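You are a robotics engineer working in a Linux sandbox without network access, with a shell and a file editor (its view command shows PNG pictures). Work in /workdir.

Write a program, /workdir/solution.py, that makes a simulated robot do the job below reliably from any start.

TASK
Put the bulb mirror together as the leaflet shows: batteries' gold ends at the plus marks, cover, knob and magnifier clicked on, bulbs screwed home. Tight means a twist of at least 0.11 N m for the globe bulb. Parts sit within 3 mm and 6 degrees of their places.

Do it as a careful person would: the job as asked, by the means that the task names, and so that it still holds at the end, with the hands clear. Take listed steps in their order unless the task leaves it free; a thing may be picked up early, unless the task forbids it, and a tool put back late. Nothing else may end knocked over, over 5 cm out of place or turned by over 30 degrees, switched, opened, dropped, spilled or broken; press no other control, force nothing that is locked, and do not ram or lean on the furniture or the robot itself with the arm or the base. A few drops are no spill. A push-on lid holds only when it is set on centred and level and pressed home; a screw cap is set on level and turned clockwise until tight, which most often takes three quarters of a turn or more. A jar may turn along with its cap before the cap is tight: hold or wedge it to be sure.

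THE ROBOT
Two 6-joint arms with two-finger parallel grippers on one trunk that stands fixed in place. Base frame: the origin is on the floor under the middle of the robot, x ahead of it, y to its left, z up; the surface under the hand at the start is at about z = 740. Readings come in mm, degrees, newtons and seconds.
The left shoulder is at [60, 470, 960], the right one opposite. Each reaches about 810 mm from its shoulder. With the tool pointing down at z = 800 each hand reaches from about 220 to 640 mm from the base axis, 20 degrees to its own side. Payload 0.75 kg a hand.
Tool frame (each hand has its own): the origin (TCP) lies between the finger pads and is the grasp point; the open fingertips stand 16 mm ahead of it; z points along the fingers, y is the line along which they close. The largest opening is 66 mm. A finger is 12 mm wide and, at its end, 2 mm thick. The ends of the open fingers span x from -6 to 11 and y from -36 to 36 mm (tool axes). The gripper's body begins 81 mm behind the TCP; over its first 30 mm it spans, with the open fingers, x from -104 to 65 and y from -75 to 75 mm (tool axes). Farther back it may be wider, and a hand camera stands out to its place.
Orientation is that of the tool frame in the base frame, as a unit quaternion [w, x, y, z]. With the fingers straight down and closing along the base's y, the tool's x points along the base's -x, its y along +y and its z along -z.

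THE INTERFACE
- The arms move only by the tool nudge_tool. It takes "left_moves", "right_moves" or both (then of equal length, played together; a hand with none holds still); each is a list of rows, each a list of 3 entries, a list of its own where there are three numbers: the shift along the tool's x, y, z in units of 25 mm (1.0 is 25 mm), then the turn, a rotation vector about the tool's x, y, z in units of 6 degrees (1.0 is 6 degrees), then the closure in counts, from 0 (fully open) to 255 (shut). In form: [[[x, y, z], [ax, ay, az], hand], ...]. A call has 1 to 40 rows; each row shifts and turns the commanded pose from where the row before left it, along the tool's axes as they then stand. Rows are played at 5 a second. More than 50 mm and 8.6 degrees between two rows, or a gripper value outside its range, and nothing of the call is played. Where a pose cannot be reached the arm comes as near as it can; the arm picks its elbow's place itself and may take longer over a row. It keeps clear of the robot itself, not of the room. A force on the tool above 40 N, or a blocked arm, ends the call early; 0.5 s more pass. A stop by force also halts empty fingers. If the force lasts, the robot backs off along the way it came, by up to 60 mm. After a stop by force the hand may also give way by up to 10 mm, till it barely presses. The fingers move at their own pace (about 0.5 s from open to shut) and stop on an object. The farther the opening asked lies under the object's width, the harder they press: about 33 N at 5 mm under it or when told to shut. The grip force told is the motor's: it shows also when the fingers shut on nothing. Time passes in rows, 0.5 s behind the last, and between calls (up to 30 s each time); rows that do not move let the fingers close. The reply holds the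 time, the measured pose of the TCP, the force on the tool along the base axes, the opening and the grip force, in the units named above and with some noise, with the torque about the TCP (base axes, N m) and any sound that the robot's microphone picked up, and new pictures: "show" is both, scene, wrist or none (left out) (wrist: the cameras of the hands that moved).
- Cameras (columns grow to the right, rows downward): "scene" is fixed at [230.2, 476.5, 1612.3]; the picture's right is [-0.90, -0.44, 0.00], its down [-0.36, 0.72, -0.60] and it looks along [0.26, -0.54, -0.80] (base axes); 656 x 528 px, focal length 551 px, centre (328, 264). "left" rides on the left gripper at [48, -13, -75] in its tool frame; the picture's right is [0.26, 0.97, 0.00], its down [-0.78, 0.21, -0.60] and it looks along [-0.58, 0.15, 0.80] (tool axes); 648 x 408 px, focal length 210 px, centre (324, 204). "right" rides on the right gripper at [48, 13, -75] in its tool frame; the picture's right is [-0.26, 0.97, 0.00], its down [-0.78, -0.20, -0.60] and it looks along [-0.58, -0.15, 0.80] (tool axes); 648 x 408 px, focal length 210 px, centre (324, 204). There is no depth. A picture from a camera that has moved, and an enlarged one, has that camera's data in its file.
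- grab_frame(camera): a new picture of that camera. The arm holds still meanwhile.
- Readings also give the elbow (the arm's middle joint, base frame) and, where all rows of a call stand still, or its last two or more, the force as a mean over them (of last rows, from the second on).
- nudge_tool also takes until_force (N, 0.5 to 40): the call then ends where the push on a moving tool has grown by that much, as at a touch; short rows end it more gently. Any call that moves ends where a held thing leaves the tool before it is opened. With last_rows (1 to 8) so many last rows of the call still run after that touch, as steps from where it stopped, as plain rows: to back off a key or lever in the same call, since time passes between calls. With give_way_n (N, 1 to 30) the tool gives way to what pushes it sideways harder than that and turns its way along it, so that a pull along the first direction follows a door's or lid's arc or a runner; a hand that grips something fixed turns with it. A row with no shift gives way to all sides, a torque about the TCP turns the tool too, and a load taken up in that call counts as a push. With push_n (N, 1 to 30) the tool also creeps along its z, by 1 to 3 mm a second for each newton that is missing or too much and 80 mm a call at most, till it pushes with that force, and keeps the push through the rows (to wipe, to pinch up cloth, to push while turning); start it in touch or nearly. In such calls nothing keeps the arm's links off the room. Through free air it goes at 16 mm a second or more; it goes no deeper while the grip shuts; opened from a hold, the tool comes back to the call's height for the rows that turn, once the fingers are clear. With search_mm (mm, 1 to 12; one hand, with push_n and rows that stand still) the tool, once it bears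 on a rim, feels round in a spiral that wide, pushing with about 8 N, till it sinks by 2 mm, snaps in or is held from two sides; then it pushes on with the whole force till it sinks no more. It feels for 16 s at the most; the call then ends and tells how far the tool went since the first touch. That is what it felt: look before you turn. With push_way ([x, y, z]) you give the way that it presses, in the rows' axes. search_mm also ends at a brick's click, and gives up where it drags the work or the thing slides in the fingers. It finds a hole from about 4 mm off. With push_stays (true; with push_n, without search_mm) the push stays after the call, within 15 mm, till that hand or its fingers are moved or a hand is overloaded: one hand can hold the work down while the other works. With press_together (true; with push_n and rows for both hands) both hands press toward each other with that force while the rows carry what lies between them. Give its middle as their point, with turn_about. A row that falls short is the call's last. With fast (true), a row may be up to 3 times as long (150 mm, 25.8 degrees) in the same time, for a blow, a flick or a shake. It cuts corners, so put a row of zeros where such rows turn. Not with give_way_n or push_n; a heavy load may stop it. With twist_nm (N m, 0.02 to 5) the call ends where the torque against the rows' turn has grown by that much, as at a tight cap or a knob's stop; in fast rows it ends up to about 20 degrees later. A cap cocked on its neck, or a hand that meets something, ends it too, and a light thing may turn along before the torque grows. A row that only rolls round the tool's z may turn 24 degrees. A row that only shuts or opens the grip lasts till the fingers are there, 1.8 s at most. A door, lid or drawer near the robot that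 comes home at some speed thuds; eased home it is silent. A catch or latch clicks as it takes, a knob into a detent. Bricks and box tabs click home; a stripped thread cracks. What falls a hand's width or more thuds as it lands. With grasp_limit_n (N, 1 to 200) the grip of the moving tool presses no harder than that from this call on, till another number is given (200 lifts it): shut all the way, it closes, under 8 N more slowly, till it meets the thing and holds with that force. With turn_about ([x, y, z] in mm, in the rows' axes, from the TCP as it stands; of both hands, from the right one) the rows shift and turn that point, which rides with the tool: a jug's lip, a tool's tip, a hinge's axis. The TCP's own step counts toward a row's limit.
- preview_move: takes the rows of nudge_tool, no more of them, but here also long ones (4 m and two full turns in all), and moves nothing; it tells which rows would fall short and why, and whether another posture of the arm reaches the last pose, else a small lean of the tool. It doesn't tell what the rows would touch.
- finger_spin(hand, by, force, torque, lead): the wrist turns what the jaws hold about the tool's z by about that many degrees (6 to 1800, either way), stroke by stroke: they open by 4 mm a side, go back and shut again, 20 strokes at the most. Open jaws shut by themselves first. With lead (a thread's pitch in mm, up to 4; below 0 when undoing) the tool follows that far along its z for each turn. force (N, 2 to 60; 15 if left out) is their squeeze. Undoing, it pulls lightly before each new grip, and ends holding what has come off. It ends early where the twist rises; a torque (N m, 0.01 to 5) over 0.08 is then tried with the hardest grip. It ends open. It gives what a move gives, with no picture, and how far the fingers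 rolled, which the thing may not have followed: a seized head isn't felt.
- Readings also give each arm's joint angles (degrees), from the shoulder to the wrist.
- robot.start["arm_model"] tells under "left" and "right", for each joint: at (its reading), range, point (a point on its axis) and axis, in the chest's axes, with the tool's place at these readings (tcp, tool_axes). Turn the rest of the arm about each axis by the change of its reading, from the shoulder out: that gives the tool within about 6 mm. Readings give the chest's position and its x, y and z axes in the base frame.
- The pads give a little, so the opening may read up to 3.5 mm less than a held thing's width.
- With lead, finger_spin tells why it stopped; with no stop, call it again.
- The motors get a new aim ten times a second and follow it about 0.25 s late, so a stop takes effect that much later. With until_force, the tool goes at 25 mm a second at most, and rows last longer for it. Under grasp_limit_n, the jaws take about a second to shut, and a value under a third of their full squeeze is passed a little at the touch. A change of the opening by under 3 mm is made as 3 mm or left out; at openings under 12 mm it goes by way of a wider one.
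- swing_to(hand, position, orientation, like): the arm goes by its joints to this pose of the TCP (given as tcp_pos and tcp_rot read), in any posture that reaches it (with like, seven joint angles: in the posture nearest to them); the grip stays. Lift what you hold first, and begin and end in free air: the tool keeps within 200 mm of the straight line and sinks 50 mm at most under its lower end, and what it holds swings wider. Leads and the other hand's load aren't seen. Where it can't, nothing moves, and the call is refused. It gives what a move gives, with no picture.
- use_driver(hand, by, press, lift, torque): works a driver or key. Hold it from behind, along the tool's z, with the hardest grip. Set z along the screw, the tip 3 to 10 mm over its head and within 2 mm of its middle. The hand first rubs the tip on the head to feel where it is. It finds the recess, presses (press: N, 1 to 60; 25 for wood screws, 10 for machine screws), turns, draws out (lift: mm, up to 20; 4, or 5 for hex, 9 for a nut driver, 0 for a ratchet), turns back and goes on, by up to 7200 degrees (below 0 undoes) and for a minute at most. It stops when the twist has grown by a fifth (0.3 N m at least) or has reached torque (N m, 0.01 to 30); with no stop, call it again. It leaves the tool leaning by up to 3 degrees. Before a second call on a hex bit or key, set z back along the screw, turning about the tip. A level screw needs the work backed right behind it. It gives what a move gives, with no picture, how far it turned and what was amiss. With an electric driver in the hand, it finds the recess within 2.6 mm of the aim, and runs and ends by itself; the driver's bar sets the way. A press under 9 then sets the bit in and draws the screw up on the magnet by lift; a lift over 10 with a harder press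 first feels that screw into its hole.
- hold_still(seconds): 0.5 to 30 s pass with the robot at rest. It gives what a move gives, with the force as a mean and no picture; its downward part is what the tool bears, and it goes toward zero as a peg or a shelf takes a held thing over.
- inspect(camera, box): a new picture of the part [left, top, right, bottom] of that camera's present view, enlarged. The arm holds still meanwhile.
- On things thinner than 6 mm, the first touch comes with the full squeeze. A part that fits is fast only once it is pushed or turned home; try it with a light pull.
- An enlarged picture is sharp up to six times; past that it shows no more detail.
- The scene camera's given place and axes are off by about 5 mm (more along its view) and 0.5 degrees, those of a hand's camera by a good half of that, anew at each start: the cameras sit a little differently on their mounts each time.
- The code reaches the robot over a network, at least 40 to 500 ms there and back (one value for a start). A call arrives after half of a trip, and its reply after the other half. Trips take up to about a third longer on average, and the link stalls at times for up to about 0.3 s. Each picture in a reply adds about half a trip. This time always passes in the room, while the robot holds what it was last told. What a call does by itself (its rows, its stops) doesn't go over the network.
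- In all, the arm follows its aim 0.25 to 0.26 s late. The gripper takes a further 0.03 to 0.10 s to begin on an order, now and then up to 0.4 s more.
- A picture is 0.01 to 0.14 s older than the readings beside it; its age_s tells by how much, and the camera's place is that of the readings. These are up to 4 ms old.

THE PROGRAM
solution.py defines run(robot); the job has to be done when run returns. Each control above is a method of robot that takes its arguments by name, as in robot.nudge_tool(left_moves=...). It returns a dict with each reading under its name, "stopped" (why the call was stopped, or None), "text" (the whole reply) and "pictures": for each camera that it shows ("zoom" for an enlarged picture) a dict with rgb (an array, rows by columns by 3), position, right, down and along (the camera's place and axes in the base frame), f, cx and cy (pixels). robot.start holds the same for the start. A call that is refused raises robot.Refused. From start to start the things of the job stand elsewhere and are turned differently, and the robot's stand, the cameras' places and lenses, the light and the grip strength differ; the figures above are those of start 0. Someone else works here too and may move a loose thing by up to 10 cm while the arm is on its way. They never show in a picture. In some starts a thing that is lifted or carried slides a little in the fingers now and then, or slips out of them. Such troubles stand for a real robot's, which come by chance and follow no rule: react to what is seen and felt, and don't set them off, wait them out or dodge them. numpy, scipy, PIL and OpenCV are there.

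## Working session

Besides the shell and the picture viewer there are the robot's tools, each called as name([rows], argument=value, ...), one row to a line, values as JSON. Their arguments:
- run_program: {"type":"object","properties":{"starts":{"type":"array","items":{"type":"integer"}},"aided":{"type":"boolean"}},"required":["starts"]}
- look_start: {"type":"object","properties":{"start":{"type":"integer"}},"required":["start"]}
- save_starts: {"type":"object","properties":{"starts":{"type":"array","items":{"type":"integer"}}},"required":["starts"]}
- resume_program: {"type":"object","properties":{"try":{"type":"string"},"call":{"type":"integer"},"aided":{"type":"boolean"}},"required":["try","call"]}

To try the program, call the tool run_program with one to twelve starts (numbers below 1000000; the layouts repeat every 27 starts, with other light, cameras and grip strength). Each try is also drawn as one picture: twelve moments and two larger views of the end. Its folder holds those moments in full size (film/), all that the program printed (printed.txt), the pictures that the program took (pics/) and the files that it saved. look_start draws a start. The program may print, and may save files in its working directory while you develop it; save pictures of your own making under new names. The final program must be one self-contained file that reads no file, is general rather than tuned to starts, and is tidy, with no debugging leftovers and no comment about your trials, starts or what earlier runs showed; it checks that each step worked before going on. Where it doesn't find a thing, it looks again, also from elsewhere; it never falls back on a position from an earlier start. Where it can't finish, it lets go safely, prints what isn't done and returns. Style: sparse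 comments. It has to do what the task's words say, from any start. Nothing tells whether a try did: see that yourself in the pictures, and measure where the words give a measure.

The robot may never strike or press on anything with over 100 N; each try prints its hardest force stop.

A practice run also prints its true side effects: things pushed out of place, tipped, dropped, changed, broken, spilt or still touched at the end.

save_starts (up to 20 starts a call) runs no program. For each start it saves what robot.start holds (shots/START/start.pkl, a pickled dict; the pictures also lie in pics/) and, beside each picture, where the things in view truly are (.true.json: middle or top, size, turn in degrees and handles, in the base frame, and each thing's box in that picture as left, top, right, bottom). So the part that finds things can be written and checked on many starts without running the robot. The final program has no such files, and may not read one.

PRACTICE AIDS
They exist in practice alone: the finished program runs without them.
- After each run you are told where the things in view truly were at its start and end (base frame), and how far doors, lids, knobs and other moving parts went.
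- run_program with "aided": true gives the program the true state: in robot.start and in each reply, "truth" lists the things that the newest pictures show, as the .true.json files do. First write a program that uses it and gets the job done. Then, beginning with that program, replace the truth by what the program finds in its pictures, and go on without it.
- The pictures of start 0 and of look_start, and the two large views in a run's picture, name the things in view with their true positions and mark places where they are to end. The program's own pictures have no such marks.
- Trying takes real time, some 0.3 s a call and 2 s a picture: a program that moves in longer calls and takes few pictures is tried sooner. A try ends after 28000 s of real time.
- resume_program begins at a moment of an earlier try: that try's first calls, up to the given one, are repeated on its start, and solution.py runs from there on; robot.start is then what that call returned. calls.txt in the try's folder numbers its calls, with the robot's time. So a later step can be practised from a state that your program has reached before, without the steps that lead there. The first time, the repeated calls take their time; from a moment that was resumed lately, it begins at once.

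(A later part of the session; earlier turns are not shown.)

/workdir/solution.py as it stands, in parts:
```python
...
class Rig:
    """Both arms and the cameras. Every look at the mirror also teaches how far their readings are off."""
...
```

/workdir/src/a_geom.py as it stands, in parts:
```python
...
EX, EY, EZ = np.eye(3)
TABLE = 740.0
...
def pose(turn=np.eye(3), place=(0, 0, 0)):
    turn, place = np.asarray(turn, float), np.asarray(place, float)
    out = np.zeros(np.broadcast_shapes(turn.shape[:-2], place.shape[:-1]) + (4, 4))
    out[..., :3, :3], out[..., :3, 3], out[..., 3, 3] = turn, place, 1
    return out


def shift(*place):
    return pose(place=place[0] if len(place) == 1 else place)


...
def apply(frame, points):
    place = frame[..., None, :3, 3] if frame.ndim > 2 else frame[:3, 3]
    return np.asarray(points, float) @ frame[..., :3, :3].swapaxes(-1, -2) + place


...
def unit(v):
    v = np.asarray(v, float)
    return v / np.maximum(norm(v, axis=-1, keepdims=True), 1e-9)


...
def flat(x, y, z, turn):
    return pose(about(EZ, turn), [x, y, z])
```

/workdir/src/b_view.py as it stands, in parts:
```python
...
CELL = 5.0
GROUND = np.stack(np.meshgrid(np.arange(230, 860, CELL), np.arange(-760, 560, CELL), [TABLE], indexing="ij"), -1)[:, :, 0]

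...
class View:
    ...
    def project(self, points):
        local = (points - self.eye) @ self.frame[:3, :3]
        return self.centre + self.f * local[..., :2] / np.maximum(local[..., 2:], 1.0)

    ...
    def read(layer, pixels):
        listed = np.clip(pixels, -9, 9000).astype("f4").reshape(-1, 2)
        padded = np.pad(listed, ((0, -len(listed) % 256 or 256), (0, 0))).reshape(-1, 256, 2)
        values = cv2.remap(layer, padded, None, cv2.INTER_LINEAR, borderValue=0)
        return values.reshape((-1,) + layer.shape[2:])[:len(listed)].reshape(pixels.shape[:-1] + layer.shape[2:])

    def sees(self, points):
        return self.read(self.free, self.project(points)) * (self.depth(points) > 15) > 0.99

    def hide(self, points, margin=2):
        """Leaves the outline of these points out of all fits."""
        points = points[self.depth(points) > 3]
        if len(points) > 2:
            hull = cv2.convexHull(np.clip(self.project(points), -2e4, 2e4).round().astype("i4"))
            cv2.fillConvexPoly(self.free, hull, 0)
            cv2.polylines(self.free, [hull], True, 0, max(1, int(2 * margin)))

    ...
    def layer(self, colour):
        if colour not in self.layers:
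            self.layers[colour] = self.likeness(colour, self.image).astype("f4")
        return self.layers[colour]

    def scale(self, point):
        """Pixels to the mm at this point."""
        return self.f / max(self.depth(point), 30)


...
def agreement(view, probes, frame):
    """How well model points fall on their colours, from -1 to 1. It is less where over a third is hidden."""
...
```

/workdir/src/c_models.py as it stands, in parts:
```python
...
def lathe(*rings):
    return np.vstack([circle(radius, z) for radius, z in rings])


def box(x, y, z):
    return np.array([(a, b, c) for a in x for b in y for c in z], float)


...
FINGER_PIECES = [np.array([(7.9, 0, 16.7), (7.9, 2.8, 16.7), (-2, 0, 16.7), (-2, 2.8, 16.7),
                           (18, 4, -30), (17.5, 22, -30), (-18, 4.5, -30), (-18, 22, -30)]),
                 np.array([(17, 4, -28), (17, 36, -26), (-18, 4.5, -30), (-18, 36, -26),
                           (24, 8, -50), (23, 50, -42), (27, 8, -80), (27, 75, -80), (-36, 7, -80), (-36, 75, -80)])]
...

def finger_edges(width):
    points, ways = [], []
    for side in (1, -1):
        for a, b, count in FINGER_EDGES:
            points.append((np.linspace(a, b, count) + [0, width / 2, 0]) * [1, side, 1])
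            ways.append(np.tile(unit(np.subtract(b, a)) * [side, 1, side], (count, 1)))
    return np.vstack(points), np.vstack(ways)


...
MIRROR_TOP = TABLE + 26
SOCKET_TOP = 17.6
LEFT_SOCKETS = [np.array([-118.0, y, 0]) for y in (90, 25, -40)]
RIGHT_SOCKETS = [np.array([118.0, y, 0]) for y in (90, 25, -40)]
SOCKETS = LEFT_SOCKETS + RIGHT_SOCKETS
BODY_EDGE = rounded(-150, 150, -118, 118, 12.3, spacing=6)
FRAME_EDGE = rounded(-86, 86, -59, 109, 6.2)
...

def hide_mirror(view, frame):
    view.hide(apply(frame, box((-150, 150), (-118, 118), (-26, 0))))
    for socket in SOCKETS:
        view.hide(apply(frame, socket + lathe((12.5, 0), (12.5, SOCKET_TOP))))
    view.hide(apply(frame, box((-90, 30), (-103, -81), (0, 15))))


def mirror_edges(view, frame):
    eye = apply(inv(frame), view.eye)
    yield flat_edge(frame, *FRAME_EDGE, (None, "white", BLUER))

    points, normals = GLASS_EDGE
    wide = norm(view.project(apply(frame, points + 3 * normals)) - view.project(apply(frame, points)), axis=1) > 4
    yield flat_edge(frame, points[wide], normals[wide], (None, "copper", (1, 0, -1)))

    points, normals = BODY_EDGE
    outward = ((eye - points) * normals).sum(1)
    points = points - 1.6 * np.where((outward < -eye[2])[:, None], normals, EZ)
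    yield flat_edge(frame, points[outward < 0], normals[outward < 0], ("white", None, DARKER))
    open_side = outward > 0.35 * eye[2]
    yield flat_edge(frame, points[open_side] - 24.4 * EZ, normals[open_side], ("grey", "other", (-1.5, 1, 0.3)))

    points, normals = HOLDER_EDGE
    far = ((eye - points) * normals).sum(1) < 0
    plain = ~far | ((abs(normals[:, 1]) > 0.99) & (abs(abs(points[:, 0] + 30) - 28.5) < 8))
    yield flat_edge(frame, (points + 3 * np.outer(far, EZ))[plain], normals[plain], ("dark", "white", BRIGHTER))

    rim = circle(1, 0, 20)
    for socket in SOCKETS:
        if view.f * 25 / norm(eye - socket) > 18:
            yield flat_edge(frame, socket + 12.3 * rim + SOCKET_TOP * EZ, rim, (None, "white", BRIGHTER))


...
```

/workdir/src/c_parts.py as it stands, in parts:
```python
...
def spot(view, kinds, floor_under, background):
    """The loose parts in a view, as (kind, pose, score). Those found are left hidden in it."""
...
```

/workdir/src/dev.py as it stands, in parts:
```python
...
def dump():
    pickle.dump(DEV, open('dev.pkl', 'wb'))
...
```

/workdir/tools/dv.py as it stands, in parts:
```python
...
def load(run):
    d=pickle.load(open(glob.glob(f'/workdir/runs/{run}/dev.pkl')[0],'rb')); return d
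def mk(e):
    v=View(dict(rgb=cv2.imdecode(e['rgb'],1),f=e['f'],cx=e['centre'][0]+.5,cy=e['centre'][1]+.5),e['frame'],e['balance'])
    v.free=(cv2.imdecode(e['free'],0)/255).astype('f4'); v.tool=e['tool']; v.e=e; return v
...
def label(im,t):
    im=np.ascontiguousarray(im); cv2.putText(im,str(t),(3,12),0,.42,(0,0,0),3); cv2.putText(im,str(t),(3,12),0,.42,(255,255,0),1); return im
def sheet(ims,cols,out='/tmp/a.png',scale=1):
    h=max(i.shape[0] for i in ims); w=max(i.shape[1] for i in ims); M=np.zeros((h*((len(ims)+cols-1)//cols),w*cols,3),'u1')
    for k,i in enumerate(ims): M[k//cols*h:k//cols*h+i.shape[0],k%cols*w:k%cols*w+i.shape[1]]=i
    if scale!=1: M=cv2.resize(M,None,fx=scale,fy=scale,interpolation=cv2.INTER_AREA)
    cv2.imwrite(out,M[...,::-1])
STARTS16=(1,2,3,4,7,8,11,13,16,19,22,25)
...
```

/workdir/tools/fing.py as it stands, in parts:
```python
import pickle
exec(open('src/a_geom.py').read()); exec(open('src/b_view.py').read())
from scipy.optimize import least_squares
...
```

View /tmp/a.png

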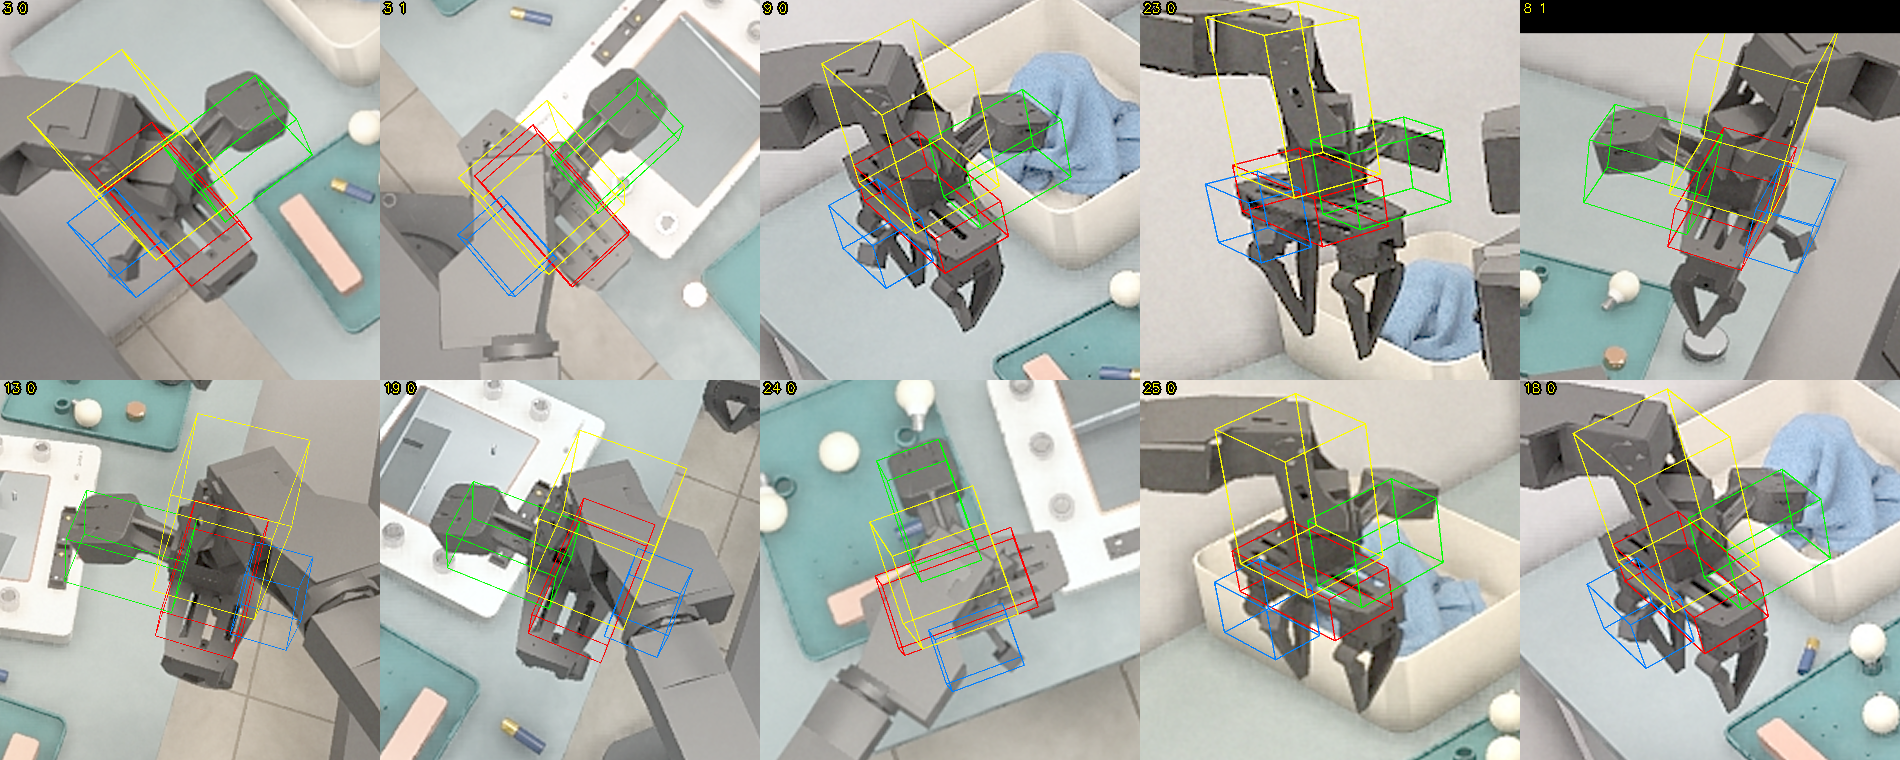

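```bash
cd /workdir && python - <<'E'
s=open('src/b_view.py').read()
s=s.replace("np.arange(230, 860, CELL), np.arange(-760, 560, CELL)","np.arange(200, 880, CELL), np.arange(-780, 680, CELL)")
open('src/b_view.py','w').write(s)
s=open('src/c_models.py').read()
s=s.replace('''def finger_edges(''','''def skin(corners, counts):
    """A grid of points over the faces of a body with these eight corners."""
    shares = box(*[np.linspace(0, 1, count) for count in counts])
    shares = shares[((shares == 0) | (shares == 1)).any(1)]
    weights = np.stack([1 - shares, shares], -1).swapaxes(0, 1)
    return np.einsum("na,nb,nc,abcx->nx", *weights, np.reshape(corners, (2, 2, 2, 3)))


FINGER_SKIN = np.vstack([skin(FINGER_PIECES[0], (11, 3, 2)), skin(box((-22, 22), (4, 42), (-80, -29)), (4, 4, 3))])
BODY_SKIN = np.vstack([skin(box((-32, 32), (-76, 76), (-115, -75)), (4, 10, 2)), skin(box((-110, -35), (-31, 31), (-145, -86)), (6, 4, 2)),
                       skin(box((35, 70), (-32, 32), (-110, -62)), (3, 5, 3)), skin(box((-42, 42), (-42, 42), (-240, -130)), (3, 3, 4))])


def hand_skin(opening):
    finger = FINGER_SKIN + [0, opening / 2, 0]
    return np.vstack([finger, finger * [1, -1, 1], BODY_SKIN])


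def finger_edges(''')
a=s.index('def hide_mirror('); b=s.index('def mirror_edges(')
s=s[:a]+s[b:]
s=s.replace('''BODY_EDGE =''','''BAYS = [np.array([x, -92.0, 0]) for x in (-1.5, -58.5)]
KNOB_PEG, MAGNIFIER_PEG = np.array([85.0, -92, 0]), np.array([44.0, -16, 0])
MIRROR_PIECES = [box((-150, 150), (-118, 118), (-26, 0)), box((-90, 30), (-103, -81), (0, 3)),
                 *[socket + lathe((12.5, 0), (12.5, SOCKET_TOP)) for socket in SOCKETS],
                 *[peg + lathe((3, 0), (3, 8)) for peg in (KNOB_PEG, MAGNIFIER_PEG)],
                 *[bay + box((x - 1, x + 1), (-8, 8), (0, 14.6)) for bay in BAYS for x in (-27, 27)],
                 *[bay + box((x - 2, x + 2), (-10, 10), (0, 11)) for bay in BAYS for x in (-18.5, 18.5)]]
BODY_EDGE =''')
open('src/c_models.py','w').write(s)
E
cat > src/f_bench.py <<'E'


# ---------------------------------------------------------------- what lies where

FINE = CELL / 2


def disc(mm, cell=CELL):
    return cv2.getStructuringElement(cv2.MORPH_ELLIPSE, (2 * round(mm / cell) + 1,) * 2)


def fine_cells(points):
    return (points[..., :2] - GROUND[0, 0, :2]) / FINE + 0.5


class Relief:
    """The height of everything on the table, to keep the hands and their loads clear of it."""

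    def __init__(self, solids, strange):
        slices = []
        for points in solids:
            levels = np.linspace(points[:, 2].min(), points[:, 2].max(), 7)
            slices += [(top, points[points[:, 2] >= low]) for low, top in zip(levels, levels[1:])]
        heights = np.full(2 * np.array(strange.shape), TABLE, "f4")
        for top, points in sorted(slices, key=lambda entry: entry[0]):
            cv2.fillConvexPoly(heights, cv2.convexHull((16 * fine_cells(points)[:, ::-1]).astype("i4")), top, shift=4)
        self.close = np.maximum(heights, np.kron(strange, np.ones((2, 2), "f4")))
        self.close[-1], self.close[:, [0, -1]] = 2000, 2000
        self.near, self.wide = (cv2.dilate(self.close, disc(mm, FINE)) for mm in (5, 14))

    @staticmethod
    def under(heights, points):
        i, j = np.moveaxis(np.clip(fine_cells(points) + 0.5, 0, np.array(heights.shape) - 1).astype(int), -1, 0)
        return heights[i, j]

    def depths(self, frames, points, *maps):
        """How far the lowest of these points would be under each map's surface, at each pose."""
        placed = apply(frames.astype("f4"), points)
        return [(self.under(heights, placed) - placed[..., 2]).max(-1) for heights in maps]


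class Part:
    def __init__(self, kind, frame, blur):
        self.kind, self.pose, self.blur = kind, frame, blur
        self.failures = 0

    @property
    def place(self):
        return self.pose[:3, 3]


class Seat:
    """Where a part belongs, in the mirror's frame."""

    def __init__(self, name, kind, place):
        self.name, self.kind, self.pose = name, kind, shift(place)
        self.filled = self.done = False


def leaflet_steps():
    def bulbs(side, sockets):
        return [Seat(f"{side} bulb {n + 1}", BULB, socket - BULB_TIP) for n, socket in enumerate(sockets)]

    return [[Seat(f"battery {n + 1}", BATTERY, bay + 10 * EZ) for n, bay in enumerate(BAYS)],
            [Seat("cover", COVER, np.mean(BAYS, axis=0) + COVER.rest * EZ)],
            [Seat("knob", KNOB, KNOB_PEG + (KNOB.rest + 0.5) * EZ)],
            [Seat("magnifier", MAGNIFIER, MAGNIFIER_PEG + (MAGNIFIER.rest + 1) * EZ)],
            bulbs("left", LEFT_SOCKETS), bulbs("right", RIGHT_SOCKETS)]


class Bench:
    """What the pictures have shown of the table and the things on it."""

    def __init__(self, rig):
        self.rig, self.steps, self.loose = rig, leaflet_steps(), []
        self.seats = sum(self.steps, [])
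        self.bare, self.teal, self.sharpness = np.zeros((3,) + GROUND.shape[:2], "f4")
        self.trays, self.edge, self.strange = [], GROUND[0, 0, 0], np.zeros(GROUND.shape[:2], "f4")

    def wanted(self, kind):
        return sum(seat.kind is kind and not seat.filled for seat in self.seats)

    def fitted_pieces(self, but=None):
        return [apply(self.rig.mirror @ seat.pose, points) for seat in self.seats
                if seat.filled and seat is not but for points, _ in seat.kind.pieces]

    def mirror_pieces(self, but=None):
        return [apply(self.rig.mirror, points) for points in MIRROR_PIECES] + self.fitted_pieces(but)

    def on_mirror(self, points, margin=0):
        return (abs(apply(inv(self.rig.mirror), points)[..., :2]) < np.add([150, 118], margin)).all(-1)

    def floor_under(self, place):
        if self.on_mirror(place):
            return MIRROR_TOP
        return TABLE + 5 * any(cv2.pointPolygonTest(tray, tuple(place[:2]), False) > 0 for tray in self.trays)

    def relief(self, but=None, mirror=True):
        solids = [apply(part.pose, points) for part in self.loose if part is not but for points, _ in part.kind.pieces]
        for tray in self.trays:
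            outer = np.column_stack([tray, np.full(4, TABLE + 10)])
            inner = outer + 5 * unit(outer.mean(0) - outer)
            solids += [outer - 5 * EZ] + [np.vstack([outer[[k - 1, k]], inner[[k - 1, k]]]) for k in range(4)]
        return Relief(solids + (self.mirror_pieces(but) if mirror else []), self.strange)

    @staticmethod
    def sharpness_in(view, points):
        """Pixels to the mm with which a view shows the ground at these points."""
        rays = view.eye - points
        far = norm(rays, axis=-1)
        return view.sees(points) * min(view.f, 300) / far * (rays[..., 2] / far) ** 1.5

    def map_ground(self, view):
        """Notes where the table and the trays show. Whatever large thing hides them is strange, and taken as tall."""
        pixels = view.project(GROUND + 3 * EZ)
        sharpness = self.sharpness_in(view, GROUND + 3 * EZ)
        weight = sharpness ** 2 * (sharpness > 0.1)
        bare, teal = (view.read(view.layer(colour), pixels) for colour in ("ground", "tray"))
        self.bare = np.maximum(self.bare, np.maximum(bare * (weight > 0), self.on_mirror(GROUND, 10)))
        self.teal += weight * (2 * teal - bare)
        self.sharpness = np.maximum(self.sharpness, sharpness)

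        teal = cv2.morphologyEx((self.teal > 0.01).astype("u1"), cv2.MORPH_OPEN, disc(5))
        shapes = cv2.findContours(cv2.morphologyEx(teal, cv2.MORPH_CLOSE, disc(10)), cv2.RETR_EXTERNAL, cv2.CHAIN_APPROX_NONE)[0]
        rectangles = [cv2.minAreaRect(GROUND[shape[:, 0, 1], shape[:, 0, 0], :2].astype("f4"))
                      for shape in shapes if cv2.contourArea(shape) * CELL ** 2 > 12000]
        self.trays = [cv2.boxPoints((middle, (a + 2, b + 2), turn)) for middle, (a, b), turn in rectangles]

        other = cv2.morphologyEx((self.bare < 0.6).astype("u1"), cv2.MORPH_OPEN, disc(40))
        table = cv2.morphologyEx(1 - other, cv2.MORPH_OPEN, disc(45))
        self.edge = np.percentile(GROUND[table.argmax(0), 0, 0][table.any(0) & (abs(GROUND[0, :, 1]) < 450)], 30)
        other = cv2.dilate(other * (GROUND[..., 0] > self.edge + 25).astype("u1"), disc(25)) * (self.bare < 0.6).astype("u1")
        inward = CELL * cv2.distanceTransform(other, cv2.DIST_L2, 3)
        self.strange = (other * (TABLE + 92 + 2.6 * np.maximum(inward - 35, 0))).astype("f4")

    def observe(self, view, on_mirror=False):
        """Brings the map and the list of loose parts up to date from a view."""
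        background = view.layer("ground")
        for points in self.fitted_pieces() if on_mirror else self.mirror_pieces():
            view.hide(points)
        if on_mirror:
            background = 1 - np.maximum.reduce([view.layer(colour) for colour in ("navy", "gold", "cream", "amber", "salmon")])
        else:
            self.map_ground(view)
        gone = [part for part in self.loose if part.place[2] < MIRROR_TOP + part.kind.rest - 9 or part.kind is BULB
                if agreement(view, [(0.6 * part.kind.hull, view.layer("ground"), 1)], part.pose) > 0.5]
        self.loose = [part for part in self.loose if part not in gone]
        earlier = list(self.loose)
        for kind, frame, score in spot(view, [kind for kind in KINDS if self.wanted(kind)], self.floor_under, background):
            new = Part(kind, frame, 1 / (view.scale(frame[:3, 3]) * unit(view.eye - frame[:3, 3])[2] * score ** 2))
            old = min(earlier, key=lambda part: norm(part.place - new.place), default=None)
            apart = norm((old.place - new.place)[:2]) if old else np.inf
            if apart > 16 + 3 * max(new.blur, old.blur if old else 0):
                self.loose.append(new)
                continue
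            earlier.remove(old)
            if new.blur < 1.3 * old.blur or (apart > 6 * new.blur and old.kind is kind):
                old.kind, old.pose, old.blur = kind, frame, new.blur
        self.loose.sort(key=lambda part: part.blur)
        self.loose = [part for n, part in enumerate(self.loose)
                      if sum(other.kind is part.kind for other in self.loose[:n]) <= self.wanted(part.kind)]
E
cat >> tools/dv.py <<'E'
NAME={'battery':BATTERY,'battery cover':COVER,'dimmer knob':KNOB,'round magnifier':MAGNIFIER,'globe bulb':BULB}
def centre_of(kind,T): return apply(T,{BULB:(0,0,-11.5),COVER:(0,0,-3),KNOB:(0,0,-2),MAGNIFIER:(0,0,-4)}.get(kind,(0,0,0)))
class FakeR:
    class Refused(Exception): pass
    def __init__(s,k): s.start=pickle.load(open(f'/workdir/shots/{k%27}/start.pkl','rb'))
def relief_pic(b,scale=1):
    r=b.relief(); im=cv2.applyColorMap((255*np.clip((r.close-735)/200,0,1)**.5).astype('u1'),cv2.COLORMAP_TURBO)[...,::-1].copy()
    im[int((b.edge-200)/2.5)]=255
    return np.ascontiguousarray(im[::-1,::-1])
E
cat > /tmp/v1.py <<'E'
exec(open('/workdir/tools/dv.py').read())
ims=[]; B={}
for k in STARTS16:
    d=load(f'016_start{k}'); rig=Rig(FakeR(k)); rig.state[:]=d['rig']['state']; b=Bench(rig); t0=time.time()
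    for e in d['views']:
        if e['tag'] in('scene','survey'): b.observe(mk(e))
    A=[t for t in d['all'] if t['name'] in NAME]; out=[]
    for t in A:
        m=min([norm(centre_of(p.kind,p.pose)-t['centre']) for p in b.loose if p.kind is NAME[t['name']]]+[99]); out.append(int(m))
    print(k,len(b.loose),out,'edge',b.edge,[np.round(cv2.minAreaRect(t)[1]) for t in b.trays],round(time.time()-t0,1))
    for e in d['views']:
        if e['tag'].startswith('hover'): b.observe(mk(e))
    print('   ',len(b.loose),[int(min([norm(centre_of(p.kind,p.pose)-t['centre']) for p in b.loose if p.kind is NAME[t['name']]]+[99])) for t in A])
    im=relief_pic(b)
    for t in d['all']:
        if t['name'] in('wash tub','mirror leaflet') or 'tray' in t['name']:
            P=apply(flat(*t['centre'],t['yaw']),box((-.5,.5),(-.5,.5),(0,))[[0,1,3,2]]*t['size']); u=np.array(im.shape[:2])-1-fine_cells(P)
            cv2.polylines(im,[u[:,::-1].round().astype('i4')],True,(255,255,255))
    ims.append(label(im,k)); B[k]=dict(loose=[(p.kind.name,p.pose,p.blur) for p in b.loose],trays=b.trays,edge=b.edge,strange=b.strange,state=rig.state)
pickle.dump(B,open('tools/benches.pkl','wb'))
sheet(ims,3)
E
python /tmp/v1.py
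```

```text
1 11 [1, 0, 1, 1, 2, 9, 1, 1, 2, 13, 5] edge 295.0 [array([265., 217.]), array([217., 267.])] 3.7
    11 [0, 0, 1, 1, 4, 9, 4, 0, 3, 2, 5]
2 11 [4, 3, 1, 2, 1, 3, 2, 26, 3, 2, 4] edge 300.0 [array([217., 262.]), array([217., 262.])] 3.5
    11 [2, 1, 1, 2, 2, 2, 1, 0, 1, 2, 3]
3 11 [7, 0, 2, 1, 1, 2, 1, 1, 1, 1, 2] edge 295.0 [array([214., 268.]), array([214., 266.])] 4.1
    11 [1, 0, 1, 1, 2, 1, 1, 1, 2, 2, 3]
4 11 [0, 0, 1, 0, 1, 1, 7, 0, 1, 1, 0] edge 295.0 [array([212., 267.]), array([267., 216.])] 4.1
    11 [0, 1, 1, 0, 1, 1, 2, 2, 1, 0, 0]
7 11 [1, 0, 1, 1, 2, 1, 2, 1, 1, 2, 2] edge 290.0 [array([212., 262.]), array([265., 216.])] 3.7
    11 [1, 0, 1, 0, 2, 1, 4, 1, 0, 1, 1]
8 11 [1, 1, 2, 1, 2, 1, 0, 0, 3, 1, 1] edge 290.0 [array([268., 217.]), array([267., 222.])] 3.7
    11 [1, 1, 1, 1, 2, 0, 0, 2, 1, 1, 1]
11 11 [0, 1, 1, 0, 2, 4, 1, 1, 1, 1, 1] edge 345.0 [array([212., 267.]), array([268., 216.])] 4.5
    11 [1, 1, 1, 0, 1, 1, 0, 0, 1, 1, 0]
13 11 [0, 1, 1, 1, 2, 1, 1, 1, 2, 2, 2] edge 340.0 [array([217., 262.]), array([267., 217.])] 4.5
    11 [1, 1, 3, 1, 2, 1, 0, 1, 2, 2, 2]
16 11 [2, 0, 1, 0, 1, 4, 0, 0, 1, 2, 0] edge 300.0 [array([212., 262.]), array([217., 266.])] 4.2
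    11 [1, 1, 1, 0, 1, 1, 1, 1, 0, 2, 3]
19 11 [2, 1, 1, 2, 1, 2, 2, 2, 0, 0, 0] edge 295.0 [array([217., 266.]), array([215., 266.])] 4.7
    11 [2, 1, 2, 1, 2, 3, 2, 3, 0, 1, 3]
22 11 [1, 0, 1, 5, 1, 1, 1, 0, 13, 1, 2] edge 290.0 [array([217., 262.]), array([217., 267.])] 4.2
    11 [0, 0, 1, 1, 1, 1, 0, 1, 0, 1, 2]
25 12 [1, 1, 1, 1, 1, 1, 1, 1, 9, 0, 1] edge 290.0 [array([217., 266.]), array([212., 267.])] 4.0
    11 [1, 1, 1, 0, 2, 1, 1, 1, 1, 1, 1]
```

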